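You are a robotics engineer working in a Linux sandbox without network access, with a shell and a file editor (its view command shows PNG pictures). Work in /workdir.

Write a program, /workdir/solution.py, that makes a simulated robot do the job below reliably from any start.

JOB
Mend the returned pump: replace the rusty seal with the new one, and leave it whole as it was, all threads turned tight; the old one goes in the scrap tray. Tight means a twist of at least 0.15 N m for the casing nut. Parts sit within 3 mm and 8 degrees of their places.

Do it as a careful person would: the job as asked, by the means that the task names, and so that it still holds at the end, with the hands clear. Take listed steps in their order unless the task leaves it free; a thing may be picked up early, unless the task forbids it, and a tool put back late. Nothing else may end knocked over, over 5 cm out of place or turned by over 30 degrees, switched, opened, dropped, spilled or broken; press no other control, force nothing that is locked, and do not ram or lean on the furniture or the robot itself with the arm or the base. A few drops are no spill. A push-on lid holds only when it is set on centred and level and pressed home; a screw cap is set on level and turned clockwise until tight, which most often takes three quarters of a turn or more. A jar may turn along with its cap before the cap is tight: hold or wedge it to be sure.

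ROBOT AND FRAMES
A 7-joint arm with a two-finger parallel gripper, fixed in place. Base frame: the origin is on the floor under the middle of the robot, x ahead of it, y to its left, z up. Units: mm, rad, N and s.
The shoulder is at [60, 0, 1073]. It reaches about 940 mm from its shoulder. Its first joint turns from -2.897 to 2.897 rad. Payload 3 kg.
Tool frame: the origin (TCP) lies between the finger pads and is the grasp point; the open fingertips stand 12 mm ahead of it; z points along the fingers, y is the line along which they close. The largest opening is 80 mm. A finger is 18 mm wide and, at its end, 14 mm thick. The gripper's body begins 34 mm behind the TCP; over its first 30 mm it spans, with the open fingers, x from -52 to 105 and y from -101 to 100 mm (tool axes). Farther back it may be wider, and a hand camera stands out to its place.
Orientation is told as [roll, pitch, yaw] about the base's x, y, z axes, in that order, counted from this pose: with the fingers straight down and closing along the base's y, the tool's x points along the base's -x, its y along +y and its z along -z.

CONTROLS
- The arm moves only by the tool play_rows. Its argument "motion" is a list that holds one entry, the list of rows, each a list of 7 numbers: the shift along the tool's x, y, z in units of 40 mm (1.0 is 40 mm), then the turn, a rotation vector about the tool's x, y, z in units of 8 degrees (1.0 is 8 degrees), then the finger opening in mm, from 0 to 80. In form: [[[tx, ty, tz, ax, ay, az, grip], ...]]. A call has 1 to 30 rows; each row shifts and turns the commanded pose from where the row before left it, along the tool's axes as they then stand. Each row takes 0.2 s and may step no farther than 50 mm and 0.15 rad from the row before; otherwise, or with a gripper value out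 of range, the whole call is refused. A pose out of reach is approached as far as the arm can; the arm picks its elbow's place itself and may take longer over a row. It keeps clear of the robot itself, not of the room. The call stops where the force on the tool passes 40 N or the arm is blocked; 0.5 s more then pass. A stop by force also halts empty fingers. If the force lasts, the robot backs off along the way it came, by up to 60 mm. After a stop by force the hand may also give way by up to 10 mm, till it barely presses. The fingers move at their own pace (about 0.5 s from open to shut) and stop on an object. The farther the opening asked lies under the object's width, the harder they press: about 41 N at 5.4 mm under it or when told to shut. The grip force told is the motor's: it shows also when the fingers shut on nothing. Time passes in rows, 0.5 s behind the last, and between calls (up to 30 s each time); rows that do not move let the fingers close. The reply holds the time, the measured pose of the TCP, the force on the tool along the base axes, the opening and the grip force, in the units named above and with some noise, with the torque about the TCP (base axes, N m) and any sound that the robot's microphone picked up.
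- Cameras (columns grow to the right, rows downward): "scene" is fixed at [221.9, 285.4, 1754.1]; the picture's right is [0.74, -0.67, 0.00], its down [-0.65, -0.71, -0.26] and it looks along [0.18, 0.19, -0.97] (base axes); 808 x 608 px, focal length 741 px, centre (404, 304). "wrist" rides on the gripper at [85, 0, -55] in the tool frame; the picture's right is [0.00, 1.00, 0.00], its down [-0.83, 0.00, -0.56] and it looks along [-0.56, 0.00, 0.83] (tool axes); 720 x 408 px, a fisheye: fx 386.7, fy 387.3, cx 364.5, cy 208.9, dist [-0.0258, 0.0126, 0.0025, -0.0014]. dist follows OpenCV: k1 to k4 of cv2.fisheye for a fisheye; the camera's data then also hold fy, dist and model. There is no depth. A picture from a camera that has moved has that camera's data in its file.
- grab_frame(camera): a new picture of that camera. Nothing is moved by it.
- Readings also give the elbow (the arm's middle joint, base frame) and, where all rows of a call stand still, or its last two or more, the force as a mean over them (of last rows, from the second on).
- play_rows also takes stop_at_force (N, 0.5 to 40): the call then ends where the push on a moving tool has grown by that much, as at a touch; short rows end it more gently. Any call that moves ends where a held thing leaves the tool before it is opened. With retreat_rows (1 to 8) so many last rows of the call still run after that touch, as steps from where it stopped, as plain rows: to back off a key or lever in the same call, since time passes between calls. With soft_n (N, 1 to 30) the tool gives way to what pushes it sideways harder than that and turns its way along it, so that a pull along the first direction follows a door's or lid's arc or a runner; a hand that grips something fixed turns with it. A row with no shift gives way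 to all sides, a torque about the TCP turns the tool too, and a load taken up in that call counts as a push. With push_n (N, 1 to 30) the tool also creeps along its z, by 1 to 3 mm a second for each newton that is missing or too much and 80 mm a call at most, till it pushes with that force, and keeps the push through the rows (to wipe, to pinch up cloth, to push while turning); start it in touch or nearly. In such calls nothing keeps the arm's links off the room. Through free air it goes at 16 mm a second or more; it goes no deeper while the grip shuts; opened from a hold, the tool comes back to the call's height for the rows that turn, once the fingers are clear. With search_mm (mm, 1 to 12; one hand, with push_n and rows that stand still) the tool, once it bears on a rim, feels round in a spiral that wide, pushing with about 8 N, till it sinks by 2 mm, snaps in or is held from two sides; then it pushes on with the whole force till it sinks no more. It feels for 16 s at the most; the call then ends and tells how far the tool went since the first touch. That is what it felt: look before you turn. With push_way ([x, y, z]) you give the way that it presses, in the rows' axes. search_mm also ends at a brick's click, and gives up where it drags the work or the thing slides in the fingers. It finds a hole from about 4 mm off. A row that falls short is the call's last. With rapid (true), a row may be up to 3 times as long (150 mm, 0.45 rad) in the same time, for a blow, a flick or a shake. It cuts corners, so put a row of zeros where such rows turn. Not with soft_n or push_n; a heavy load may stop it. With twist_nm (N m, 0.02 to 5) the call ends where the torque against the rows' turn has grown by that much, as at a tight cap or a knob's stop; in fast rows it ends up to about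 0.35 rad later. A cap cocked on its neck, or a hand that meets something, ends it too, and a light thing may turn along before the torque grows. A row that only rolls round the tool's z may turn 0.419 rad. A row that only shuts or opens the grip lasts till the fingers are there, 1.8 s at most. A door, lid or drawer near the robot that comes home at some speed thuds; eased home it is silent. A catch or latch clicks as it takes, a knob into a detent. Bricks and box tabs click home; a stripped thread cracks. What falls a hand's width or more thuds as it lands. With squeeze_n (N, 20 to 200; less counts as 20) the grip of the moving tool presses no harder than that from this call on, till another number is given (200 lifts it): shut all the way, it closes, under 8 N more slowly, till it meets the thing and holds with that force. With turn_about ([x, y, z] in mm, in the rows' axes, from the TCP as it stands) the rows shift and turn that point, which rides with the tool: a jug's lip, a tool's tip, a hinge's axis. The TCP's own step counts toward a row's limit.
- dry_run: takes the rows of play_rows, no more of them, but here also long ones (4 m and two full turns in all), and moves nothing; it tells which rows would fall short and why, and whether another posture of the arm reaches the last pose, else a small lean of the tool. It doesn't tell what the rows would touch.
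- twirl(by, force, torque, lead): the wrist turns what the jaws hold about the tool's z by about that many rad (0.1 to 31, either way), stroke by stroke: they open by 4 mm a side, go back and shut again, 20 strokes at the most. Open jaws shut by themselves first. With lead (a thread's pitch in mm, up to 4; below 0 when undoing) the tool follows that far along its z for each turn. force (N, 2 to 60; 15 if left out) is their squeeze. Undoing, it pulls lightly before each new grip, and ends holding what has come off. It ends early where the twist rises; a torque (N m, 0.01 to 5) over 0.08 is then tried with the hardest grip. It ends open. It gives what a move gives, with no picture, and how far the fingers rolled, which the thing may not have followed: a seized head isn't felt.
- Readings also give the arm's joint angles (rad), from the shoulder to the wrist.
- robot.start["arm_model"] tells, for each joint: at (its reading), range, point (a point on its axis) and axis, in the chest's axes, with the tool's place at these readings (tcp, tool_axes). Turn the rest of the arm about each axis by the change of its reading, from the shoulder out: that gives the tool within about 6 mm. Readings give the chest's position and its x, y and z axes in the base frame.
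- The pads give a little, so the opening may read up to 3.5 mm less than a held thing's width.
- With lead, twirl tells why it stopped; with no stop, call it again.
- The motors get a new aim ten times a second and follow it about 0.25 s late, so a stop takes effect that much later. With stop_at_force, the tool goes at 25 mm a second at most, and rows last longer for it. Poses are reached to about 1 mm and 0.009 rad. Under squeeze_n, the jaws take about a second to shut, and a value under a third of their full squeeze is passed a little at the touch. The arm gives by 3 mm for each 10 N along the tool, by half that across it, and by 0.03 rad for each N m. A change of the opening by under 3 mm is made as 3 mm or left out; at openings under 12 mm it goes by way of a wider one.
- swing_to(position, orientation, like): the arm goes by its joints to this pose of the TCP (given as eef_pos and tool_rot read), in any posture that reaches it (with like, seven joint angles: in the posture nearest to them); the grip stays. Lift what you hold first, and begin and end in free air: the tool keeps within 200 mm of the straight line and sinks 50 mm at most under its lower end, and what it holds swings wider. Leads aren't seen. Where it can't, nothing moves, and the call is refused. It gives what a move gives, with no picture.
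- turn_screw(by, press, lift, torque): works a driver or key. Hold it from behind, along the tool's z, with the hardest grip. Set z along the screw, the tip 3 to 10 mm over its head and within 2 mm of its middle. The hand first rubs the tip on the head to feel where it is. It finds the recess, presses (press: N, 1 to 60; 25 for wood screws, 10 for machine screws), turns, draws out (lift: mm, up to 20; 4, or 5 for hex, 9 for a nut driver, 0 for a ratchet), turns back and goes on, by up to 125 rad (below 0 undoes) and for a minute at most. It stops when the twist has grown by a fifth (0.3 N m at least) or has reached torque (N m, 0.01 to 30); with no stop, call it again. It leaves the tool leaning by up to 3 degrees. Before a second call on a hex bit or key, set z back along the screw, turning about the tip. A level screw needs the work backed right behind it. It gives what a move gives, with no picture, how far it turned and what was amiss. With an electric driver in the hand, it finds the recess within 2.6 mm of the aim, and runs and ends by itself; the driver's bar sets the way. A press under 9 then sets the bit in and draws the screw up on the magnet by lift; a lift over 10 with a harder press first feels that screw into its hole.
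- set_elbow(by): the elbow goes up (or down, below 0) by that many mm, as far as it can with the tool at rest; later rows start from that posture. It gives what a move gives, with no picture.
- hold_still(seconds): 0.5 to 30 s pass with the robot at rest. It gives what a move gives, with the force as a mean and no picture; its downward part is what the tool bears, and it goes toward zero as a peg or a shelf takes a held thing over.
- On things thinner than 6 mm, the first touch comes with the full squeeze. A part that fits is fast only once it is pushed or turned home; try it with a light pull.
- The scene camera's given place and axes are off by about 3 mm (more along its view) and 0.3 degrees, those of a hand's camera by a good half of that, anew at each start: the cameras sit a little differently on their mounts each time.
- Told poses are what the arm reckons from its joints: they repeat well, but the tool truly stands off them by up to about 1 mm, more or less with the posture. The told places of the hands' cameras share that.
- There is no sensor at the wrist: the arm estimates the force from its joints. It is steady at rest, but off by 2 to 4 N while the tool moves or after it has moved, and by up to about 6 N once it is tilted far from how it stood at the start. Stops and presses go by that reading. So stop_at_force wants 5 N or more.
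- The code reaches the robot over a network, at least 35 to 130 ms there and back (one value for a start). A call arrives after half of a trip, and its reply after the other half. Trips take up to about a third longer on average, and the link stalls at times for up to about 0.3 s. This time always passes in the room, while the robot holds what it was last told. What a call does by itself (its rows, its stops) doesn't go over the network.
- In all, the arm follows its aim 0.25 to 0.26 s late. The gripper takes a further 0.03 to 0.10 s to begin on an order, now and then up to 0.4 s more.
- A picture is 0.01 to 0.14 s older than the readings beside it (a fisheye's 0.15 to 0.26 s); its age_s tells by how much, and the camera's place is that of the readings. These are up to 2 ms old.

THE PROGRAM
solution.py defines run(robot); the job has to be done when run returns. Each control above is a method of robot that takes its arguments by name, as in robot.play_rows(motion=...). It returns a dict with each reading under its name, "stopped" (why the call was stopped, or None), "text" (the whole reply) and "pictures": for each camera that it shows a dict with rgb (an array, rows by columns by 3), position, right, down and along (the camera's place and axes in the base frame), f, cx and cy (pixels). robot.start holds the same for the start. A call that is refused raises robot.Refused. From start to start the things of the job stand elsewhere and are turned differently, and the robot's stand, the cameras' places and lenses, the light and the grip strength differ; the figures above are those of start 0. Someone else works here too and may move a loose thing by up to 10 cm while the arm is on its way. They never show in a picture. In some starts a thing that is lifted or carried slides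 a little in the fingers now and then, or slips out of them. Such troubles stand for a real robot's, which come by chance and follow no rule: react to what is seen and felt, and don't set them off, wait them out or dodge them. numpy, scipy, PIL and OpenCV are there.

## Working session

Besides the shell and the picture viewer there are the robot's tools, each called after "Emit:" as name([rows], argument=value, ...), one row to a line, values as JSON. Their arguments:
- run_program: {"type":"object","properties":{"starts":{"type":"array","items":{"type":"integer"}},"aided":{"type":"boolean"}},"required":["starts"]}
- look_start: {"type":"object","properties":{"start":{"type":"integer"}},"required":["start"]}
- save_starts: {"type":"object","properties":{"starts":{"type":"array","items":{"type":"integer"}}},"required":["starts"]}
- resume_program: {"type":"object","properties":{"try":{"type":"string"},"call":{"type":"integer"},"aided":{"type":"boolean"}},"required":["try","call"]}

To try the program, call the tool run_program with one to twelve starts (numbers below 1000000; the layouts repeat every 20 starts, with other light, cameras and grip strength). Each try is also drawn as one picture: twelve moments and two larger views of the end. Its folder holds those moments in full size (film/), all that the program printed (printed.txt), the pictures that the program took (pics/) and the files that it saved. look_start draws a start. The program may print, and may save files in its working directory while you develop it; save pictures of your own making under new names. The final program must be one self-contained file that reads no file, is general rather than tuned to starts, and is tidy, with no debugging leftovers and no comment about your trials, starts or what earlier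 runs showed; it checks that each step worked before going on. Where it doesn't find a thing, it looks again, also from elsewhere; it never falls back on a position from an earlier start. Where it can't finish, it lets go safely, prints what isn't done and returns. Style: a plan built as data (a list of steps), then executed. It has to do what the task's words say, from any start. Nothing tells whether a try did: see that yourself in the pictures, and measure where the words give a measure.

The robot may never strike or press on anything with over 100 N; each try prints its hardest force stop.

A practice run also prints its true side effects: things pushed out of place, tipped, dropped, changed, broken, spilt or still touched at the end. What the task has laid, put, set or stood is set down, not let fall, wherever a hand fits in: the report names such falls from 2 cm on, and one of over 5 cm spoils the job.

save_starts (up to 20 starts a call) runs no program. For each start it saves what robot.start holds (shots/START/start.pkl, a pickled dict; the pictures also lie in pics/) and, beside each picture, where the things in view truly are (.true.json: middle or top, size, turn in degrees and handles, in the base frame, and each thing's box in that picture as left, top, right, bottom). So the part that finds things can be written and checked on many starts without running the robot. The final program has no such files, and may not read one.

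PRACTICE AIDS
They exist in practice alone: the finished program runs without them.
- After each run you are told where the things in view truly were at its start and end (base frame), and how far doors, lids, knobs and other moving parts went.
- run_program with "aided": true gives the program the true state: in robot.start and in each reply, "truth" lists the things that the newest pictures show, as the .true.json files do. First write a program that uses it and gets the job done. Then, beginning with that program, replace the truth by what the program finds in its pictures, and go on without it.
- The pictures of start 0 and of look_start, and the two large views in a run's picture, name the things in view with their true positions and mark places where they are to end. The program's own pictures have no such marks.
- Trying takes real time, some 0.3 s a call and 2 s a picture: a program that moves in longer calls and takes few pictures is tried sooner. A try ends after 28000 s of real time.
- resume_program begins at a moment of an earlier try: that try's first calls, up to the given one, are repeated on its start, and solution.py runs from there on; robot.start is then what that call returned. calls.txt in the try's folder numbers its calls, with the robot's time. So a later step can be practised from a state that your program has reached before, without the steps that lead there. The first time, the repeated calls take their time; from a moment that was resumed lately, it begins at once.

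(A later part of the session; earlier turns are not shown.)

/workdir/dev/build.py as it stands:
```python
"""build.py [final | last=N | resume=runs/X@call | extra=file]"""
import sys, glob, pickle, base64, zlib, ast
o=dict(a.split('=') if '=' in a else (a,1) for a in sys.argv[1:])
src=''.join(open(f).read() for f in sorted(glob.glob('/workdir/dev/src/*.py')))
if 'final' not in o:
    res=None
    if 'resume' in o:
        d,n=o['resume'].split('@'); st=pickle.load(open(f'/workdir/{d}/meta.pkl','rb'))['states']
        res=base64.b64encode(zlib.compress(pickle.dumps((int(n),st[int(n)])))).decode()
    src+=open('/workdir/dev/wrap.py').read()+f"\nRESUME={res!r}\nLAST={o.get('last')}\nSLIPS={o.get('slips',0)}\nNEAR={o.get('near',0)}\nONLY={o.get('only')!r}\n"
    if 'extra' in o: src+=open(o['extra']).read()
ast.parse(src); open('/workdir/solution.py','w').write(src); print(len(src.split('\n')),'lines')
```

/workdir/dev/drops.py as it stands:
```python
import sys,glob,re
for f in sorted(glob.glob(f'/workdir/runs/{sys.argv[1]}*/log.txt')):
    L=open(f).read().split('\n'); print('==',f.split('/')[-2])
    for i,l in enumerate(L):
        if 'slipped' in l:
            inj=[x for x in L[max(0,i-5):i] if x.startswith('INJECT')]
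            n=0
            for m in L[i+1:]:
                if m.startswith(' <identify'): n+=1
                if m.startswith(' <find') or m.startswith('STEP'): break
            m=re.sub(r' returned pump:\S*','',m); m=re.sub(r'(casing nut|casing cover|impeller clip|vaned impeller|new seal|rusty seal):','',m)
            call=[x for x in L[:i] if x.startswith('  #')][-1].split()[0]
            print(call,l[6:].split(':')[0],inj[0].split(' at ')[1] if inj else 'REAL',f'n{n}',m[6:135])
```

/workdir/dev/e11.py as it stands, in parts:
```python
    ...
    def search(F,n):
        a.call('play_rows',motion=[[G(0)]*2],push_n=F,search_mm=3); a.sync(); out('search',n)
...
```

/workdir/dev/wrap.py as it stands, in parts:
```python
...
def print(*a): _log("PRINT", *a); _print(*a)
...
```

```bash
cd /workdir/dev && python3 drops.py 038 | cut -c1-150; grep -c "<shove" ../runs/038*/log.txt; python3 - <<'EOF'
import re,glob
import numpy as np
for f in sorted(glob.glob('/workdir/runs/038*/log.txt')):
    print(f); last=None; call=''
    for l in open(f):
        if l.startswith('STEP'): step=l.strip()[5:40]
        if l.startswith('  #'):
            call=l.split()[0]; m=re.search(r' F(\[.*?\])',l)
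            if m and np.hypot(*eval(m.group(1))[:2])>7: print('   F',step,l[:150].strip())
        m=re.search(r'returned pump:\[(.*?)\]/y(-?\d+)',l)
        if m:
            y=int(m.group(2))
            if last is not None and abs(y-last)>=2: print('  ',step,call,m.group(0))
            last=y
EOF
```

```text
== 038_start60
#134 take_off nut 3 [17.0,-55.0,200.0] n25  nut 3 lost [396.72,412.05,925.54] tilt0.8 | [517,539,747]/y158/t0 [242,527,747]/y-81/t0 [688,-186,7]/y2/t1
== 038_start62
#107 take_off nut 2 [-50.0,17.0,200.0] n1  nut 2 loose [445.13,445.5,751.59] tilt91.1 | [483,543,747]/y-104/t0 [449,440,751]/y40/t90 [536,350,883]/y-4
#195 take_off nut 3 [36.0,-63.0,200.0] n1  nut 3 loose [551.01,134.34,751.76] tilt90.1 | [483,543,747]/y-104/t0 [382,522,751]/y112/t90 [544,133,751]/y
#364 fit_on_shaft new seal [-81.0,-8.0,200.0] n1  new seal loose [414.71,358.41,740.23] tilt0.0 | [415,358,747]/y74/t0
#436 fit_on_shaft new seal [-88.0,-8.0,200.0] n27  new seal lost [435.25,386.88,925.99] tilt0.3 | [182,10,58]/y158/t90
== 038_start64
#69 take_off nut 1 [68.0,47.0,199.0] n1  nut 1 loose [449.65,512.91,740.53] tilt0.0 | [450,513,747]/y165/t0 [335,479,883]/y-45/t0 [394,420,883]/y-45/t
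#153 take_off nut 2 [-52.0,15.0,199.0] n1  nut 2 loose [291.68,501.09,752.59] tilt89.8 | [530,513,747]/y105/t0 [298,499,751]/y68/t90 [394,421,883]/y-4
#316 scrap rusty seal [63.0,-18.0,199.0] n2  rusty seal loose [452.35,459.19,759.13] tilt86.8 | [456,465,759]/y-33/t90
#515 fit_on_shaft clip [13.0,78.0,199.0] n1  clip loose [430.36,581.56,740.83] tilt0.0 | [431,581,746]/y-143/t0
#702 screw_on nut 2 REAL n1  nut 2 loose [248.82,565.57,753.65] tilt84.9 | [416,501,883]/y124/t0 [244,560,751]/y-33/t90 [442,326,747]/y92/t0
#776 screw_on nut 2 [-78.0,36.0,199.0] n1  nut 2 loose [305.78,504.09,741.09] tilt0.0 | [416,501,883]/y124/t0 [306,504,747]/y65/t0 [442,326,747]/y92/t
#892 screw_on nut 3 [28.0,-78.0,199.0] n1  nut 3 loose [409.25,390.11,740.54] tilt0.0 | [416,501,883]/y123/t0 [336,480,883]/y-171/t0 [409,390,747]/y17
== 038_start66
#133 take_off nut 3 [-28.0,-53.0,199.0] n1  nut 3 loose [482.7,-215.18,755.09] tilt179.6 | [698,-5,747]/y115/t0 [459,83,747]/y-147/t0 [483,-215,747]/y
#168 take_off cover [44.0,111.0,233.0] n1  cover loose [593.09,71.75,741.35] tilt0.0 | [605,72,772]/y-90/t0
#203 take_off clip [-1.0,-55.0,198.0] n27  clip lost [548.48,-95.29,926.87] tilt0.3 | [727,-695,746]/y-104/t95
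== 038_start68
#69 take_off nut 1 REAL n1  nut 1 loose [645.55,386.27,739.39] tilt0.0 | [646,386,747]/y126/t0 [442,373,883]/y-45/t0 [500,314,883]/y-45/t0
#116 take_off nut 2 [-52.0,15.0,200.0] n1  nut 2 loose [398.34,409.98,738.89] tilt0.0 | [646,386,747]/y126/t0 [398,410,747]/y152/t0 [500,315,883]/y-45
#222 take_off impeller REAL n1  impeller loose [310.5,407.58,739.37] tilt0.0 | [311,408,745]/y-42/t0
#255 scrap rusty seal [30.0,50.0,200.0] n1  rusty seal loose [495.94,543.12,738.97] tilt0.0 | [496,543,747]/y-95/t0
#507 screw_on nut 1 [76.0,31.0,201.0] n1  nut 1 loose [562.05,390.51,739.24] tilt0.0 | [563,390,747]/y-178/t0 [398,410,747]/y152/t0 [498,208,747]/y62/
#657 screw_on nut 2 [-82.0,31.0,200.0] n1  nut 2 loose [380.44,382.21,750.46] tilt89.3 | [523,395,883]/y132/t0 [382,375,751]/y12/t90 [498,208,747]/y62
== 038_start77
#70 take_off nut 1 [12.0,53.0,199.0] n1  nut 1 loose [402.51,606.57,740.73] tilt0.0 | [403,606,747]/y154/t0 [406,409,883]/y-45/t0 [465,350,883]/y-45/t
#117 take_off nut 2 [-50.0,22.0,199.0] n1  nut 2 loose [383.02,466.07,740.14] tilt0.0 | [403,606,747]/y154/t0 [383,466,747]/y135/t0 [465,350,883]/y-45
#253 take_off clip [-28.0,58.0,199.0] n1  clip loose [323.4,458.98,752.5] tilt177.3 | [323,459,746]/y-106/t180
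#311 scrap rusty seal [63.0,-18.0,199.0] n1  rusty seal loose [631.96,436.96,740.12] tilt5.7 | [632,437,747]/y68/t0
#489 fit_on_shaft impeller [-51.0,70.0,199.0] n1  impeller loose [413.24,458.26,751.5] tilt23.8 | [412,460,756]/y-46/t25
#800 screw_on nut 1 REAL n2  nut 1 loose [334.31,541.95,754.33] tilt179.8 | [362,557,787]/y154/t0 [310,479,747]/y138/t0 [512,257,747]/y116/t0
#1017 screw_on nut 3 [26.0,-80.0,199.0] n1  nut 3 loose [478.53,317.28,740.68] tilt0.0 | [490,428,883]/y-62/t0 [408,412,883]/y161/t0 [479,317,747]/y-1
#1056 screw_on nut 3 REAL n1  nut 3 loose [513.93,250.46,751.33] tilt89.0 | [490,428,883]/y-62/t0 [408,412,883]/y161/t0 [515,243,751]/y-174/t90
../runs/038_start60/log.txt:0
../runs/038_start62/log.txt:0
../runs/038_start64/log.txt:0
../runs/038_start66/log.txt:0
../runs/038_start68/log.txt:0
../runs/038_start77/log.txt:0
/workdir/runs/038_start60/log.txt
/workdir/runs/038_start62/log.txt
/workdir/runs/038_start64/log.txt
   F ('fit_on_shaft', 'new seal') call 4 #439 rows18 {'stop_at_force': 30.0} t737.1 p[381.6,467.4,856.4] a[0.6,-0.3,6.2] r[-0.005,-0.009,1.845] F[-2.2,-6.9,12.6] m0.12 w23.8/34.3 q[0.38,0.5
   F ('fit_on_shaft', 'new seal') call 4 #440 rows4  t738.5 p[381.8,467.5,851.0] a[0.8,-0.2,6.0] r[-0.003,-0.009,1.845] F[-3.0,-6.5,13.8] m0.01 w23.8/33.9 q[0.39,0.57,-0.59] e1323
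   F ('fit_on_shaft', 'new seal') call 4 #441 rows1  t739.2 p[381.6,467.5,849.3] a[0.6,-0.2,5.6] r[-0.005,-0.011,1.845] F[-3.3,-6.2,13.9] m0.03 w23.8/34.2 q[0.39,0.56,-0.58] e1322
   F ('fit_on_shaft', 'clip') call 500 r #588 rows2  t918.3 p[381.8,466.8,880.8] a[-0.0,0.0,7.8] r[-0.004,-0.004,1.841] F[-2.9,-6.4,15.8] m0.01 w4.0/0.1 q[0.19,0.78,-0.53] e1328
   F ('fit_on_shaft', 'clip') call 500 r #589 rows2  t919.3 p[381.9,466.8,880.7] a[0.1,0.0,9.7] r[-0.004,-0.004,1.841] F[-3.8,-7.8,20.5] m0.01 w4.0/0.0 q[0.19,0.78,-0.53] e1328
   F ('fit_on_shaft', 'clip') call 500 r #590 rows2  t920.2 p[381.9,466.8,880.7] a[0.1,0.0,11.6] r[-0.006,-0.004,1.841] F[-4.5,-9.2,25.2] m0.0 w4.0/0.0 q[0.19,0.78,-0.53] e1328
   F ('fit_on_shaft', 'clip') call 500 r #591 rows2  t921.2 p[381.9,466.9,880.7] a[0.1,0.1,13.2] r[-0.006,-0.004,1.841] F[-5.3,-10.9,30.2] m-0.01 w4.0/0.0 q[0.19,0.78,-0.53] e1327
   F ('screw_on', 'nut 2') call 687 real #861 rows1  t1333.2 p[335.8,480.0,896.8] a[0.0,0.0,3.0] r[0.0,0.007,-2.22] F[-5.0,-4.9,6.6] m-0.21 w20.8/33.9 q[1.43,-0.38,-3.13] e1354
/workdir/runs/038_start66/log.txt
/workdir/runs/038_start68/log.txt
   F ('fit_on_shaft', 'new seal') call 3 #370 rows4  t641.6 p[488.3,361.3,857.3] a[0.3,0.3,7.4] r[-0.003,0.004,1.827] F[-6.5,-2.8,15.1] m0.06 w14.2/1.7 q[0.32,0.37,-0.95] e1335
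   F ('fit_on_shaft', 'new seal') call 3 #371 rows2  t642.5 p[488.3,361.3,857.2] a[0.3,0.3,9.9] r[-0.002,0.004,1.827] F[-8.3,-4.4,21.4] m0.04 w14.2/1.7 q[0.32,0.37,-0.95] e1334
   F ('fit_on_shaft', 'new seal') call 3 #372 rows2  t643.5 p[488.4,361.3,857.2] a[0.4,0.3,12.3] r[-0.002,0.004,1.827] F[-9.8,-5.9,26.6] m0.05 w14.2/1.8 q[0.32,0.37,-0.95] e1334
   F ('fit_on_shaft', 'impeller') call 3 #410 rows1  t685.4 p[488.2,360.9,868.3] a[0.3,0.0,6.3] r[-0.003,-0.005,1.822] F[-6.5,-3.2,15.2] m0.12 w13.0/0.2 q[0.27,0.43,-0.94] e1339
   F ('fit_on_shaft', 'clip') call 414 r #441 rows2  t716.5 p[487.9,360.5,870.2] a[-0.3,0.3,7.4] r[-0.007,0.0,1.822] F[-6.6,-2.7,14.9] m-0.03 w17.2/22.9 q[0.28,0.42,-0.94] e1340
   F ('fit_on_shaft', 'clip') call 414 r #442 rows2  t717.5 p[487.9,360.4,868.3] a[-0.3,0.2,7.3] r[-0.007,0.0,1.821] F[-8.6,-3.8,17.5] m0.03 w17.5/22.3 q[0.28,0.41,-0.94] e1339  ['heard: sn
   F ('fit_on_shaft', 'clip') call 414 r #450 rows3  t726.1 p[488.4,360.7,880.5] a[0.5,0.1,9.6] r[0.0,0.002,1.822] F[-6.7,-4.2,19.5] m0.05 w4.8/0.1 q[0.27,0.43,-0.96] e1343
   F ('fit_on_shaft', 'clip') call 414 r #451 rows2  t727.1 p[488.4,360.7,880.4] a[0.5,0.1,12.4] r[0.0,0.002,1.822] F[-8.7,-5.6,25.9] m0.03 w4.8/0.1 q[0.27,0.43,-0.96] e1343
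   F ('fit_on_shaft', 'clip') call 414 r #452 rows1  t727.8 p[488.5,360.8,880.4] a[0.6,0.2,13.3] r[-0.002,0.002,1.822] F[-9.4,-6.1,28.2] m0.03 w4.8/0.1 q[0.27,0.43,-0.96] e1343
   F ('fit_cover', 'cover') call 456 rea #487 rows1  t765.3 p[488.2,361.4,890.6] a[0.4,0.2,6.5] r[0.0,0.003,0.778] F[-6.7,-4.0,13.1] m0.13 w26.0/23.0 q[0.39,0.31,0.03] e1349
   ('screw_on', 'nut 2') call 605 real #804 returned pump:[487,361,818]/y-48
   F ('screw_on', 'nut 3') call 806 real #832 rows2  t1347.2 p[498.1,315.1,902.6] a[0.1,0.2,2.2] r[-0.005,-0.005,-2.485] F[-7.5,-4.2,5.7] m-0.03 w21.0/22.5 q[1.32,-0.7,-3.4] e1356
/workdir/runs/038_start77/log.txt
   F ('fit_on_shaft', 'new seal') call 3 #467 rows4  t805.1 p[452.6,396.0,861.0] a[0.3,-0.4,9.6] r[0.002,0.003,1.833] F[-4.8,-5.8,23.1] m0.28 w12.8/0.0 q[0.33,0.46,-0.83] e1335
   F ('fit_on_shaft', 'new seal') call 3 #469 rows2  t807.0 p[452.7,396.1,857.3] a[0.4,-0.3,11.0] r[0.0,0.002,1.834] F[-5.5,-6.6,26.5] m0.33 w12.8/0.0 q[0.33,0.45,-0.83] e1334
   F ('fit_on_shaft', 'new seal') call 3 #470 rows1  t807.8 p[452.7,396.1,857.3] a[0.4,-0.3,12.4] r[0.0,0.004,1.834] F[-6.0,-9.7,29.8] m0.37 w12.8/0.1 q[0.33,0.45,-0.83] e1333
   F ('fit_on_shaft', 'clip') call 586 r #685 rows2  t1109.9 p[452.3,396.9,870.2] a[-0.2,0.2,7.9] r[-0.003,-0.005,1.833] F[-3.4,-6.8,18.4] m0.32 w16.8/42.0 q[0.48,0.3,-0.92] e1342  ['heard:
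   F ('fit_on_shaft', 'clip') call 586 r #695 rows2  t1120.3 p[453.1,396.5,880.6] a[0.5,0.1,12.2] r[-0.004,0.002,1.838] F[-3.1,-8.0,29.4] m0.15 w3.8/0.1 q[0.48,0.31,-0.93] e1346
   F ('fit_on_shaft', 'clip') call 586 r #696 rows1  t1121.1 p[453.2,396.6,880.6] a[0.6,0.2,13.4] r[-0.004,0.002,1.838] F[-3.3,-8.3,30.7] m0.15 w3.8/0.1 q[0.48,0.31,-0.93] e1346
   ('screw_on', 'nut 2') call 947 real #1001 returned pump:[453,396,818]/y-49
   F ('screw_on', 'nut 3') call 1003 rea #1153 rows1  t1856.3 p[462.4,349.7,896.0] a[-0.2,-0.6,2.2] r[0.005,0.004,-2.398] F[-1.4,-7.2,7.2] m0.39 w20.4/41.6 q[0.37,0.34,-3.07] e1362
   ('screw_on', 'nut 3') call 1003 rea #1168 returned pump:[452,397,818]/y-52
```

```bash
cd /workdir && python3 dev/build.py final && wc -l solution.py && awk 'length>120' solution.py | wc -l && python3 -m pyflakes solution.py; sed -n 1,330p solution.py
```

```text
1759 lines
1758 solution.py
0
"""Replace the rusty shaft seal of the returned pump and close the pump up again.

The pump, the parts and the tray are found by colour and then measured by fitting
their outlines to pictures from the hand's camera. Lengths are in mm, angles in rad.
"""
from contextlib import suppress
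from copy import copy
from dataclasses import dataclass, field, replace
from functools import cached_property
from itertools import combinations, product

import cv2
import numpy as np
from scipy import ndimage
from scipy.spatial.transform import Rotation

X, Y, UP = np.eye(3)
FINGERS_DOWN = np.diag([-1.0, 1.0, -1.0])
YAWS = np.arange(24) * np.pi / 12
BENCH = 740.0
SHOULDER = np.array([60.0, 0.0, 1073.0])


class Trouble(Exception):
    """A step did not work out."""


class Missing(Trouble):
    """A search has not found its thing."""


# ----------------------------------------------------------------- geometry

def turn(vector):
    return Rotation.from_rotvec(vector).as_matrix()


def turn_of(matrix):
    return Rotation.from_matrix(matrix).as_rotvec()


def spin(yaw):
    return turn(UP * yaw)


def heading(yaw):
    return np.array([np.cos(yaw), np.sin(yaw), 0.0])


def bearing(vector):
    return float(np.arctan2(vector[1], vector[0]))


def nearest_angle(angle, near, period=2 * np.pi):
    return angle + period * round((near - angle) / period)


def at_height(point, z):
    return np.array([point[0], point[1], z], float)


def apart(a, b):
    """The level distance between two points."""
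    return float(np.hypot(a[0] - b[0], a[1] - b[1]))


def swing_between(a, b):
    """The shortest turn that takes the unit vector a to the unit vector b."""
    axis = np.cross(a, b)
    sine = np.linalg.norm(axis)
    if sine < 1e-9:
        return np.eye(3) if a @ b > 0 else turn([np.pi, 0.0, 0.0])
    return turn(axis / sine * np.arctan2(sine, a @ b))


@dataclass
class Pose:
    p: np.ndarray
    R: np.ndarray = field(default_factory=lambda: np.eye(3))

    def __matmul__(self, other):
        return Pose(self.p + self.R @ other.p, self.R @ other.R)

    def inverse(self):
        return Pose(-self.R.T @ self.p, self.R.T)

    def carry(self, points):
        return np.asarray(points, float) @ self.R.T + self.p

    def shifted(self, by):
        return Pose(self.p + by, self.R)

    @property
    def axis(self):
        return self.R[:, 2]

    @property
    def yaw(self):
        return bearing(self.R[:, 0])

    @property
    def tilt(self):
        return float(np.arccos(np.clip(self.axis[2], -1.0, 1.0)))


def alike(a, b):
    return np.linalg.norm(a.p - b.p) < 15 and np.linalg.norm(turn_of(a.R.T @ b.R)) < 0.3


def at_least(pose, z):
    return Pose(at_height(pose.p, max(pose.p[2], z)), pose.R)


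@dataclass(frozen=True)
class Box:
    low: tuple
    high: tuple

    @property
    def points(self):
        return np.array(list(product(*zip(self.low, self.high))), float)

    @property
    def skin(self):
        """Points all over the faces."""
        grid = np.array(list(product(*(np.linspace(low, high, int((high - low) / 11) + 2)
                                       for low, high in zip(self.low, self.high)))))
        return grid[np.any((grid == self.low) | (grid == self.high), axis=1)]

    def hides(self, eye, points):
        way = points - eye + 1e-9
        first, second = (np.array(self.low) - eye) / way, (np.array(self.high) - eye) / way
        enter, leave = np.minimum(first, second).max(axis=-1), np.maximum(first, second).min(axis=-1)
        return (enter < leave) & (enter < 1) & (leave > 0)


@dataclass(frozen=True)
class Drum:
    """An upright cylinder. Its top rim, sides and bottom rim each show as a step in a mix of
    red, green and blue (inside minus outside), as any step, or not at all.
    Of a blunt drum's nearer end only the far half of the rim shows."""
    radius: float
    foot: float
    top: float
    rim: tuple = None
    sides: tuple = None
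    base: tuple = None
    x: float = 0.0
    y: float = 0.0
    blunt: bool = False

    @property
    def points(self):
        heights = np.linspace(self.foot, self.top, int(np.ceil((self.top - self.foot) / 10)) + 1)
        return np.array([(self.x, self.y, z) + self.radius * heading(angle) for z in heights for angle in YAWS])

    def hides(self, eye, points):
        if self.top - self.foot < 0.5:
            return False
        way, offset = eye - points + 1e-9, points[..., :2] - (self.x, self.y)
        level = np.sum(way[..., :2] ** 2, axis=-1)
        nearest = -np.sum(offset * way[..., :2], axis=-1) / level
        square = nearest ** 2 - (np.sum(offset ** 2, axis=-1) - (self.radius - 0.1) ** 2) / level
        half = np.sqrt(np.maximum(square, 0.0))
        first, second = ((z - points[..., 2]) / way[..., 2] for z in (self.foot + 0.1, self.top - 0.1))
        enter = np.maximum.reduce([nearest - half, np.minimum(first, second), 0 * half])
        return enter < np.minimum(nearest + half, np.maximum(first, second)).clip(max=1.0)


def hidden(model, eye, points):
    """Which points a solid of the model hides from eye."""
    behind = np.zeros(points.shape[:-1], bool)
    for solid in model:
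        behind |= solid.hides(eye, points)
    return behind


# ------------------------------------------------------------------ cameras

class Shot:
    """A picture and the camera that took it; mount corrects the camera's told place."""

    def __init__(self, picture, mount=np.zeros(6), hand=None, opening=80.0):
        self.picture, self.hand, self.blur, self.fingers, self.in_front = picture, hand, 0.7, [], []
        if hand is not None:
            finger = [Box((-10, opening / 2 - 1, -9), (10, opening / 2 + 15, 13)),
                      Box((-11, opening / 2 + 5, -40), (11, opening / 2 + 30, -4))]
            self.fingers = [(finger, hand), (finger, hand @ Pose(np.zeros(3), spin(np.pi)))]
        self.rgb = cv2.GaussianBlur(np.asarray(picture["rgb"], np.float32), (0, 0), self.blur)
        self.focal = np.array([picture["f"], picture.get("fy", picture["f"])])
        self.centre = np.array([picture["cx"], picture["cy"]])
        self.bend = picture["dist"] if picture.get("model") == "fisheye" else None
        self.remount(mount)

    def remount(self, mount):
        axes = np.array([self.picture[name] for name in ("right", "down", "along")], float)
        self.origin = np.asarray(self.picture["position"], float) + mount[:3] @ axes
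        self.axes = turn(mount[3:]) @ axes

    def softened(self, blur):
        """The same picture with broad edges, for a coarse search."""
        soft = copy(self)
        soft.rgb, soft.blur = cv2.GaussianBlur(self.rgb, (0, 0), blur), blur
        return soft

    def bent(self, angle):
        return angle * np.polyval([*self.bend[::-1], 1.0], angle ** 2)

    def project(self, points):
        seen = (np.asarray(points, float) - self.origin) @ self.axes.T
        if self.bend is None:
            scale = 1.0 / np.maximum(seen[..., 2], 1e-3)
        else:
            off_axis = np.hypot(seen[..., 0], seen[..., 1]) + 1e-9
            scale = self.bent(np.minimum(np.arctan2(off_axis, seen[..., 2]), 1.5)) / off_axis
        return seen[..., :2] * scale[..., None] * self.focal + self.centre

    def on_level(self, pixel, z):
        """The point at height z that shows at this pixel."""
        flat = (np.asarray(pixel, float) - self.centre) / self.focal
        depth = 1.0
        if self.bend is not None:
            radius = angle = np.linalg.norm(flat) + 1e-9
            for _ in range(8):
                angle += radius - self.bent(angle)
            depth = radius / np.tan(angle)
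        ray = np.array([*flat, depth]) @ self.axes
        return self.origin + ray * (z - self.origin[2]) / min(ray[2], -1e-3)

    def colours(self, pixels):
        pixels = pixels.astype(np.float32)
        return cv2.remap(self.rgb, pixels[..., 0], pixels[..., 1], cv2.INTER_LINEAR,
                         borderMode=cv2.BORDER_REPLICATE)

    def gains(self, pixels):
        """How much more an edge counts at these pixels for lying in the shade."""
        return np.clip(100.0 / (self.colours(pixels).mean(axis=-1) + 20.0), 1.0, 2.0)

    def shows(self, points, margin=3):
        """Which points lie inside the picture and not behind a finger or a model in front."""
        pixels = self.project(points)
        size = np.array(self.rgb.shape[1::-1])
        shown = np.all((pixels > margin) & (pixels < size - 1 - margin), axis=-1)
        for model, pose in self.fingers + self.in_front:
            shown &= ~hidden(model, pose.inverse().carry(self.origin), pose.inverse().carry(points))
        return shown

    @cached_property
    def masks(self):
        """Where the picture shows each colour, judged against the green of the bench."""
        rgb = cv2.GaussianBlur(self.rgb, (0, 0), 0.8) + 6.0
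        red, blue, light = np.log(rgb[..., 0] / rgb[..., 1]), np.log(rgb[..., 2] / rgb[..., 1]), rgb.mean(axis=2)
        green = (red < 0) & (blue < 0.1) & (red + blue < -0.15) & (light > 45)
        if green.sum() < 100:
            raise Trouble("the picture does not show the bench")
        red, blue = red - np.median(red[green]), blue - np.median(blue[green])
        light = light / np.median(light[green])
        grey = (red > 0.05) & (red < 0.5) & (blue > 0.0) & (blue < 0.45) & (red + blue > 0.22)
        glaring = (rgb[..., 0] > 240) & (rgb[..., 1] - rgb[..., 2] > 45)
        bench = (abs(red) < 0.13) & (abs(blue) < 0.11) & (light > 0.5) & (light < 1.7)
        scarlet = (red > 0.6) & (red + 2 * blue > 0.55)
        brown = (red > 0.25) & (red < 0.85) & (blue > -0.35) & (blue < 0.03) & ~scarlet
        return {"bench": bench,
                "red": scarlet,
                "other": ~bench & ~scarlet,
                "brass": (red > 0.12) & (blue < -0.14) | glaring,
                "blue": (blue > 0.35) & (red < 0.0),
                "grey": grey,
                "rust": brown & (red > 0.48),
                "dull": (grey | brown) & (light < 1.15),
                "silver": grey & (light > 0.85),
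                "white": grey & (light > 1.15)}

    def unexplained(self):
        """Where the picture shows none of the models in front."""
        covered = np.zeros(self.rgb.shape[:2], np.uint8)
        for model, pose in self.fingers + self.in_front:
            for solid in model:
                corners = np.clip(self.project(pose.carry(solid.points)), -5000, 5000).astype(np.int32)
                cv2.fillConvexPoly(covered, cv2.convexHull(corners), 1)
        return cv2.dilate(covered, np.ones((5, 5), np.uint8)) == 0

    def blobs(self, colour, z, least, most):
        """Middles, at height z, of the compact patches of a colour whose area in mm^2 lies in a range.
        Drawings, which have paper around them, are left out."""
        mask = ndimage.binary_fill_holes(ndimage.binary_opening(self.masks[colour] & self.unexplained()))
        _, _, stats, middles = cv2.connectedComponentsWithStats(mask.astype(np.uint8))
        found = []
        for (_, _, width, height, area), middle in zip(stats[1:], middles[1:]):
            point = self.on_level(middle, z)
            size = np.linalg.norm(point - self.origin) / self.focal[0]
            if least < area * size ** 2 < most and max(width, height) * size < 1.5 * most ** 0.5 and self.shows(point):
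                low, high = np.maximum(middle - 50 / size, 0).astype(int), (middle + 50 / size).astype(int) + 1
                if self.masks["white"][low[1]:high[1], low[0]:high[0]].mean() < 0.4:
                    found.append(point)
        return found

    def sample(self, mask, points):
        pixels = self.project(points).astype(np.float32)
        return cv2.remap(mask.astype(np.uint8), pixels[..., 0], pixels[..., 1], cv2.INTER_NEAREST) > 0


# ----------------------------------------------------------- outline fitting

ANY = (0.0, 0.0, 0.0)
MOUNT_PLAY = (2.0, 2.0, 2.0, 0.004, 0.004, 0.004)


def outline(model, eye):
    """The edges of a model that show from eye: points, tangents, outward ways and colour mixes."""
    edges = []
    for drum in model:
        middle = np.array([drum.x, drum.y, 0.0])
        angles = np.linspace(0, 2 * np.pi, int(np.clip(5 * drum.radius, 20, 100)), endpoint=False)
        out = np.stack([np.cos(angles), np.sin(angles), 0 * angles], axis=1)
        far = out @ (eye - middle) < drum.radius
        for z, mix, nearer in ((drum.top, drum.rim, eye[2] > drum.top), (drum.foot, drum.base, eye[2] < drum.foot)):
            if mix is not None:
                ways = out[far] if drum.blunt and nearer else out
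                edges.append((middle + drum.radius * ways + z * UP, np.cross(UP, ways), ways, mix))
        if drum.sides is not None and apart(eye, middle) > drum.radius:
            heights = np.arange(drum.foot + 0.7, drum.top - 0.3, 1.3)[:, None]
            for side in (1, -1):
                way = heading(bearing(eye - middle) + side * np.arccos(drum.radius / apart(eye, middle)))
                edges.append((middle + drum.radius * way + heights * UP, UP, way, drum.sides))
    points, tangents, outs, mixes = (
        np.concatenate([np.broadcast_to(edge[k], edge[0].shape) for edge in edges]) for k in range(4))
    shown = ~hidden(model, eye, points)
    return points[shown], tangents[shown], outs[shown], mixes[shown]
python3.13: No module named pyflakes
```

```bash
cd /workdir && sed -n 330,720p solution.py
```

```text
class Outline:
    """A model's edges as they fall in one picture."""

    def __init__(self, shot, model, pose, every=1):
        edges = [column[::every] for column in outline(model, pose.inverse().carry(shot.origin))]
        shown = shot.shows(pose.carry(edges[0]))
        self.shot = shot
        self.points, tangents, outs, self.mixes = (column[shown] for column in edges)
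        self.pixels = self.pixels_at(pose)
        along = shot.project(pose.carry(self.points + 0.1 * tangents)) - self.pixels
        outward = shot.project(pose.carry(self.points + 0.1 * outs)) - self.pixels
        normals = along[:, ::-1] * (1, -1) / (np.linalg.norm(along, axis=1, keepdims=True) + 1e-12)
        self.normals = normals * np.sign(np.sum(normals * outward, axis=1, keepdims=True))
        self.gains = shot.gains(self.pixels[:, None]) if len(self.points) else 1.0

    def pixels_at(self, pose):
        return self.shot.project(pose.carry(self.points))

    def steps(self, pixels):
        """How well the picture shows each edge at these pixels (edges by places by 2)."""
        half = self.shot.blur * self.normals[:, None]
        step = self.shot.colours(pixels - half) - self.shot.colours(pixels + half)
        mixed = np.maximum(np.einsum("nkc,nc->nk", step, self.mixes), 0.0)
        return self.gains * np.where(self.mixes.any(axis=1)[:, None], mixed, 0.6 * np.linalg.norm(step, axis=2))

    def seek(self, reach):
        """For each edge, how far out it truly lies, in pixels, and a weight for that finding."""
        offsets = np.arange(-reach - 1, reach + 1.01, 0.5)
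        steps = self.steps(self.pixels[:, None] + offsets[:, None] * self.normals[:, None])
        peaks = (steps[:, 1:-1] >= steps[:, :-2]) & (steps[:, 1:-1] > steps[:, 2:])
        liking = peaks * steps[:, 1:-1] * np.exp(-0.5 * (offsets[1:-1] / reach) ** 2)
        rows, best = np.arange(len(steps)), liking.argmax(axis=1) + 1
        before, peak, after = (steps[rows, best + k] for k in (-1, 0, 1))
        fine = 0.25 * (after - before) / np.maximum(2 * peak - before - after, 1e-6)
        weights = peaks.any(axis=1) * peak ** 2 / (peak ** 2 + 7.0 ** 2)
        return offsets[best] + np.clip(fine, -0.25, 0.25), weights


def best_placed(shots, model, pose, shifts=np.zeros((1, 3)), every=1):
    """The pose, moved by that shift at which the pictures support its outline best, and that support."""
    support = np.zeros(len(shifts))
    for shot in shots:
        line = Outline(shot, model, pose, every)
        if len(line.points):
            steps = line.steps(shot.project(pose.carry(line.points)[:, None] + shifts))
            support += np.sum(steps / (steps + 12.0) - 0.3, axis=0)
    return pose.shifted(shifts[support.argmax()]), float(support.max())


def best_of(shots, model, poses, shifts):
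    return max((best_placed(shots, model, pose, shifts) for pose in poses), key=lambda found: found[1])[0]


def disc(reach, step, first=X, second=Y):
    """Shifts on a grid that two unit vectors span."""
    offsets = np.arange(-reach, reach + step / 2, step)
    return np.array([a * first + b * second for a, b in product(offsets, offsets) if np.hypot(a, b) <= reach])


def fit(shots, model, pose, play, axes=np.eye(3), mount=None, reaches=(4, 3, 2, 1.5, 1.5, 1.5)):
    """Refine pose until the model's outline lies on the edges of the pictures.

    play gives the likely error of three shifts and three turns along axes (0 holds one fixed).
    A given mount is refined in place as well. Returns the pose and the share of edges met.
    """
    play = np.array([*play, *(MOUNT_PLAY if mount is not None else ())], float)
    free = np.flatnonzero(play)
    first_mount = None if mount is None else mount.copy()

    def posed(amounts):
        change = np.zeros(len(play))
        change[free] = amounts * play[free]
        if mount is not None:
            mount[:] = first_mount + change[6:]
            for shot in shots:
                shot.remount(mount)
        return Pose(pose.p + axes @ change[:3], turn(axes @ change[3:6]) @ pose.R)

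    amounts, met = np.zeros(len(free)), 0.0
    for reach in reaches:
        lines = [line for line in (Outline(shot, model, posed(amounts)) for shot in shots) if len(line.points)]
        if sum(len(line.points) for line in lines) < 15:
            return posed(0 * amounts), 0.0
        misses, weights = (np.concatenate(column) for column in zip(*(line.seek(reach) for line in lines)))
        slopes = []
        for nudge in np.eye(len(free)):
            nudged = posed(amounts + 1e-3 * nudge)
            slopes.append(np.concatenate(
                [np.sum((line.pixels_at(nudged) - line.pixels) * line.normals, axis=1) / 1e-3 for line in lines]))
        slopes, step = np.array(slopes).T, np.zeros(len(free))
        for tolerance in (reach, reach / 2, reach / 3):
            trust = weights / (1 + ((misses - slopes @ step) / tolerance) ** 2)
            step = np.linalg.solve(slopes.T @ (trust[:, None] * slopes) + np.eye(len(free)),
                                   slopes.T @ (trust * misses) - amounts)
        amounts = amounts + step
        met = float(np.mean(weights * (np.abs(misses - slopes @ step) < 1.0)))
    return posed(amounts), met


# ------------------------------------------------------------------- models

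BRASS, BLUE, METAL, LIGHT = (0.7, 0.0, -0.7), (-0.4, -0.4, 0.8), (1.0, -0.7, 0.2), (0.35, 0.35, 0.35)
NOT_GREEN = (0.9, -1.1, 0.2)
STUD_CIRCLE, STUD_TIP, SHAFT_TIP = 48.0, 151.0, 124.0
STUD_WAYS = [heading(k * 2 * np.pi / 3) for k in range(3)]
PLATE_SIZE, PLATE_TOP = (124.0, 124.0), 6.0
COVER_EARS = 38.0
UPRIGHT, LYING, UPSIDE_DOWN = (0.0, 0.0), (np.pi / 2, np.pi / 3), (np.pi, 0.0)
PROPPED = ((0.7, 0.0), (np.pi - 0.5, 0.0))
ANY_WAY_UP = np.pi


def hole(radius, z, mix, **place):
    return Drum(radius, z, z, tuple(-value for value in mix), **place)


def raised(model, z, x=0.0, y=0.0):
    return [replace(drum, foot=drum.foot + z, top=drum.top + z, x=drum.x + x, y=drum.y + y) for drum in model]


def at_studs(model, z=0.0):
    return [drum for way in STUD_WAYS for drum in raised(model, z, *(STUD_CIRCLE * way[:2]))]


@dataclass(frozen=True)
class Kind:
    """A sort of part. Heights count from its foot."""
    model: list
    colours: tuple          # the masks in which it is spotted, the telling one first
    area: tuple             # the least and most that it covers there, in mm^2
    seat: float             # the height of its foot over the bench when it is fitted
    holds: tuple            # heights and widths at which the pads can take it, the usual one first
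    steady: float           # the tilt from which it still falls back on its foot
    rests: tuple = (UPRIGHT, LYING, UPSIDE_DOWN)    # the tilts and rolls at which it comes to rest

    @cached_property
    def points(self):
        return np.concatenate([drum.points for drum in self.model])

    @cached_property
    def core(self):
        """Points well inside the outline."""
        points = np.concatenate([drum.points for drum in self.model if drum.top > drum.foot])
        return 0.7 * points + 0.15 * self.height * UP

    @property
    def height(self):
        return self.points[:, 2].max()

    @property
    def radius(self):
        return np.linalg.norm(self.points[:, :2], axis=1).max()

    @property
    def grip(self):
        return self.holds[0][0] + PAD

    @property
    def width(self):
        return self.holds[0][1]

    def resting(self, frame, spot):
        """The pose, turned as frame is, with the middle over a spot and the lowest point level with it."""
        middle = frame[:, 2] * self.height / 2
        return Pose(spot - at_height(middle, (self.points @ frame[2]).min()), frame)


def seal(top, bore):
    return [Drum(12.3, 0, 4, None, ANY, ANY), Drum(11.0, 4, 10.5), Drum(12.5, 10.7, 14, top, top, top, blunt=True),
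            hole(bore, 14, top), hole(bore, 0, ANY)]


PAD = 8.0
NUT = Kind([Drum(7.0, 0, 3.5, None, None, ANY), Drum(11.1, 3.5, 13.8, BRASS, BRASS, BRASS),
            hole(3.6, 13.8, BRASS), hole(3.6, 0, BRASS)],
           ("brass",), (100, 800), seat=136, holds=((6, 22), (9, 22)), steady=0.45)
COVER = Kind([Drum(34.0, 0, 45.6, ANY, ANY, ANY), Drum(12.8, 46, 64.2, METAL), hole(9.0, 64.2, METAL),
              hole(31.0, 0, ANY), *at_studs([Drum(9.0, COVER_EARS, 46, ANY, ANY, ANY), hole(4.0, 46, LIGHT)])],
             ("other", "grey"), (300, 12000), seat=90, holds=((53, 26), (57, 26), (26, 68), (18, 68)), steady=0.45,
             rests=(UPRIGHT, LYING, UPSIDE_DOWN, (2.43, np.pi / 3), *product((2.68,), (-0.7, 0.0, 0.7))))
CLIP = Kind([Drum(8.9, 0, 11.3, ANY, ANY, ANY, blunt=True), hole(5.0, 0, LIGHT)],
            ("silver",), (90, 700), seat=116, holds=((5.5, 18),), steady=0.6)
IMPELLER = Kind([Drum(27.9, 3.8, 4.8, BRASS, None, BRASS), Drum(21.0, 0, 8.3, ANY, None, ANY),
                 Drum(8.2, 8.3, 10.6, ANY), hole(5.4, 10.6, LIGHT), hole(5.4, 0, LIGHT)],
                ("brass",), (400, 3400), seat=105, holds=((5.5, 56),), steady=1.33,
                rests=tuple(product(np.linspace(0, np.pi, 11), (0.0,))))
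OLD_SEAL = Kind(seal(ANY, 5.9), ("rust", "dull"), (60, 1000), seat=91, holds=((10.5, 25), (7, 25)),
                steady=ANY_WAY_UP, rests=(UPRIGHT, LYING))
NEW_SEAL = Kind(seal(BLUE, 5.2), ("blue", "dull"), (40, 1000), seat=91, holds=((5.5, 25), (7, 25)), steady=0.7)
STUD = [Drum(3.0, 137, STUD_TIP - 0.8, NOT_GREEN, NOT_GREEN, blunt=True)]
BODY = [Drum(37.0, 10, 90), Drum(30.1, 90, 93.3, METAL), hole(26.9, 93.6, METAL),
        Drum(4.8, 90, SHAFT_TIP - 2, None, ANY), *at_studs([Drum(2.9, 85, 137, None, ANY), *STUD])]
MOUNTING = [Box((-57, -23, 30), (-35, 23, 72)), Drum(49.0, 0, 24), Drum(39.0, 0, 86),
            *at_studs([Drum(10.0, 80, 90), Drum(4.5, 90, STUD_TIP)]),
            *(Drum(4.5, 0, PLATE_TOP + 0.5, x=x, y=y) for x, y in product((-53.1, 53.1), repeat=2))]
PLATE = [Box((-62, -62, 0), (62, 62, PLATE_TOP))]
PUMP_BULK = [Drum(36.0, 5, 136), *at_studs([Drum(9.0, 83, 150)])]


@dataclass(eq=False)
class Part:
    """A part and what is known of it. place is pump, hand, loose or lost.
    In the hand its pose counts from the hand's."""
    name: str
    kind: Kind
    place: str = "pump"
    stud: int = None
    pose: Pose = None

    @property
    def middle(self):
        return self.pose.carry(self.kind.height / 2 * UP)

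    @property
    def top(self):
        return self.pose.carry(self.kind.points)[:, 2].max()

    def seat(self, pump):
        beside = 0.0 if self.stud is None else STUD_CIRCLE * STUD_WAYS[self.stud]
        return pump @ Pose(beside + self.kind.seat * UP)


def pumps_in(shot):
    """Poses at which three brass patches stand as the casing nuts do, the best first."""
    nuts = shot.blobs("brass", BENCH + NUT.seat + 10, *NUT.area)
    found = []
    for three in combinations(nuts, 3):
        miss = max(abs(apart(a, b) - STUD_CIRCLE * np.sqrt(3)) for a, b in combinations(three, 2))
        middle = np.mean(three, axis=0)
        around = np.array([[at_height(middle, BENCH) + 125 * heading(angle) for angle in np.arange(0, 6.2, 0.2)]])
        if miss < 12 and 250 < apart(middle, SHOULDER) < 850 and shot.sample(shot.masks["bench"], around).mean() > 0.3:
            yaw = np.angle(sum(np.exp(3j * bearing(nut - middle)) for nut in three)) / 3
            found.append((miss, Pose(at_height(middle, BENCH), spin(yaw))))
    return [pose for _, pose in sorted(found, key=lambda entry: entry[0])]


TRAY_SIZE, TRAY_FLOOR, TRAY_RIM = (130.0, 100.0), 4.0, 28.0
TRAY_WALLS = [*(Box((x, -50, 0), (x + 4, 50, TRAY_RIM)) for x in (-65, 61)),
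              *(Box((-65, y, 0), (65, y + 4, TRAY_RIM)) for y in (-50, 46))]


def tray_in(shot):
    """The pose of the red tray, if the picture shows the whole of it."""
    contours, _ = cv2.findContours(shot.masks["red"].astype(np.uint8), cv2.RETR_EXTERNAL, cv2.CHAIN_APPROX_NONE)
    for contour in sorted(contours, key=cv2.contourArea, reverse=True)[:3]:
        rim = np.array([shot.on_level(pixel, BENCH + 0.7 * TRAY_RIM)[:2] for pixel in cv2.convexHull(contour)[:, 0]])
        middle, sides, degrees = cv2.minAreaRect(rim.astype(np.float32))
        if np.all(np.abs(np.sort(sides)[::-1] - TRAY_SIZE - 5) < 20):
            return Pose(at_height(middle, BENCH), spin(np.radians(degrees + 90 * (sides[0] < sides[1]))))
    return None


# ---------------------------------------------------------- room for the hand

WRIST_MIDDLE, WRIST_EASY = -0.8, 2.4
PICK_TILTS = (0.0, -0.2, 0.2, -0.35, 0.35, -0.5, 0.55, -0.6, 0.7, 0.85, 1.0)
LEANING, ON_ITS_SIDE = 0.2, 80.0
EYE, SIGHT = np.array([85.0, 0.0, -55.0]), np.array([-0.56, 0.0, 0.83])


def hand_pose(point, yaw, tilt=0.0):
    """The hand with its fingers down; a positive tilt raises the camera's side."""
    return Pose(np.asarray(point, float), spin(yaw) @ FINGERS_DOWN @ turn(tilt * Y))


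def hand_yaw(pose):
    return bearing(pose.R[:, 1]) - np.pi / 2


def wrist_strain(point, yaw):
    """How far the last joint stands from the middle of its range with the hand at this yaw."""
    return abs(nearest_angle(bearing(point - SHOULDER) - yaw - WRIST_MIDDLE, 0.0))


def wrist_of(hand):
    return hand.p - 210 * hand.axis


def too_far(hand):
    return np.linalg.norm(wrist_of(hand) - SHOULDER) > 772


def within_reach(hand):
    return (not too_far(hand) and apart(wrist_of(hand), SHOULDER) > 230
            and hand.axis @ heading(bearing(hand.p - SHOULDER)) > -0.6
            and wrist_strain(hand.p, hand_yaw(hand)) < WRIST_EASY)


def viewings(point, yaw, height):
    """Hand poses at a height from which the camera looks at a point, the steepest views first."""
    for pull_in, tilt in product(np.arange(0, 400, 25), (0.55, 0.35, 0.15, 0.0)):
        frame = hand_pose(point, yaw, tilt).R
        eye, sight = frame @ EYE, frame @ SIGHT
        inward = heading(bearing(point - SHOULDER)) * np.sign(500 - apart(point, SHOULDER))
        hand = Pose(point + pull_in * inward - eye + sight * (height + eye[2] - point[2]) / sight[2], frame)
        if within_reach(hand):
            yield hand


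HAND_BODY = np.concatenate([box.skin for box in (
    Box((-17, -101, -50), (17, 101, -34)), Box((-31, -103, -100), (31, 103, -50)), Box((-52, -45, -82), (-29, 45, -44)),
    Box((30, -25, -82), (105, 25, -48)), Box((-50, -50, -170), (95, 50, -105)))])
FINGER_END = Box((-9, 0, -9), (9, 14, 12)).skin
FINGER = np.concatenate([FINGER_END, Box((-11, 0, -34), (11, 28, -12)).skin])


def opening_for(width):
    return min(width + 12.0, 80.0)


def hand_points(opening):
    finger = FINGER + opening / 2 * Y
    return np.concatenate([HAND_BODY, finger, finger * (1, -1, 1)])


def wrist_discs(hand):
    """Middles and radii of level discs that fill the underside of the arm's wrist."""
    back = wrist_of(hand)
    across = np.cross(hand.axis, back - SHOULDER)
    across /= np.linalg.norm(across)
    balls = [back, *(back + 88 * np.cross(hand.axis, across) + aside * across for aside in (-70, 0, 70))]
    middles = [ball - depth * UP for ball in balls for depth in (55, 40, 15)]
    return np.array(middles), np.tile((25.0, 45.0, 58.0), len(balls))


def hand_floor(hand):
    """The highest floor that the hand stays clear of."""
    return min(hand.carry(HAND_BODY)[:, 2].min() - 4.0, hand.carry(FINGER)[:, 2].min() - 1.4)


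def clasps(hand, width, points):
    """Whether the open hand gets down around these points without touching them, and has them between its pads."""
    x, y, z = np.concatenate([hand.shifted(lift * UP).inverse().carry(points) for lift in range(0, 50, 10)]).T
    fouls = (z < -31) & (abs(x) < 35) | (abs(x) < 12) & (abs(y) > opening_for(width) / 2 - 2) & (z < 14)
    between = y[:len(points)][((abs(x) < 8) & (z > -9) & (z < 9.5))[:len(points)]]
    return not fouls.any() and len(between) > 0 and np.ptp(between) > width - 2


def landings(kind, held):
    """Ways to put down a held part so that it comes to rest upright, or else on its side, the best first.

    Each is a cost, the hand's pose at yaw 0 over a floor at the origin, and how far the part then has to fall.
    """
    options = []
    for tilt in np.arange(-14, 28) * 0.05:
        hand = hand_pose(np.zeros(3), 0.0, tilt)
        pose = hand @ held
        rest = hand.shifted(kind.resting(pose.R, np.zeros(3)).p - pose.p)
        fall = max(-hand_floor(rest), 0.0)
        cost = 15 * pose.tilt if pose.tilt < kind.steady else ON_ITS_SIDE + 150 * abs(pose.tilt - np.pi / 2)
        if fall < 18:
            options.append((cost + 5 * fall + abs(tilt), rest.shifted(fall * UP), fall))
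    return sorted(options, key=lambda option: option[0])


def hand_at(point, yaw, tilt, width, points):
    """The hand with its pads at a point of a part, or as little above it as the floor allows, and that lift.
    The hand is None if it does not fit around the part."""
    hand = hand_pose(point, yaw, tilt)
    hand = hand.shifted(-PAD * hand.axis)
    lift = max(points[:, 2].min() - hand_floor(hand), 0.0)
    hand = hand.shifted(lift * UP)
    return hand if width < 70 and clasps(hand, width, points) else None, lift


def grasps(kind, pose, first_yaw=0.0):
    """Ways to take a part squarely, each a cost, the hand's pose and the width gripped.
    An upright part is best taken with the least lean, any other so that it can be turned upright."""
    points, upright, flat = pose.carry(kind.points), pose.tilt < LEANING, np.sin(pose.tilt) < LEANING
    yaws = first_yaw + YAWS if flat else bearing(pose.axis) + np.array([0.0, np.pi])
    options = []
    for (height, width), tilt, higher in product(kind.holds[:1] if upright else kind.holds, PICK_TILTS, (0.0, 3.5)):
        for index, yaw in enumerate(yaws):
            hand, lift = hand_at(pose.carry(height * UP) + higher * UP, yaw, tilt, width, points)
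            if hand is not None:
                if upright or kind.steady == ANY_WAY_UP:
                    cost = 150 * abs(tilt) + (12 * (index % 8 > 0) if kind is COVER else 0.05 * index)
                elif index == 0 or not flat or kind is COVER:
                    cost = min((option[0] for option in landings(kind, hand.inverse() @ pose)), default=np.inf)
                options.append((cost + 2 * (lift + higher), hand, width))
    return sorted(options, key=lambda option: option[0])


def cramped_grasps(kind, pose, first_yaw):
    """Ways to take a part across its whole width, from any side and off its middle, to get it into the open."""
    points, options = pose.carry(kind.points), []
    for yaw, tilt, aside, higher in product(YAWS, PICK_TILTS, (0.0, -5.0, 5.0), (0.0, 5.0)):
        along = heading(yaw + (first_yaw if np.sin(pose.tilt) < LEANING else bearing(pose.axis)))
        across = np.cross(UP, along)
```

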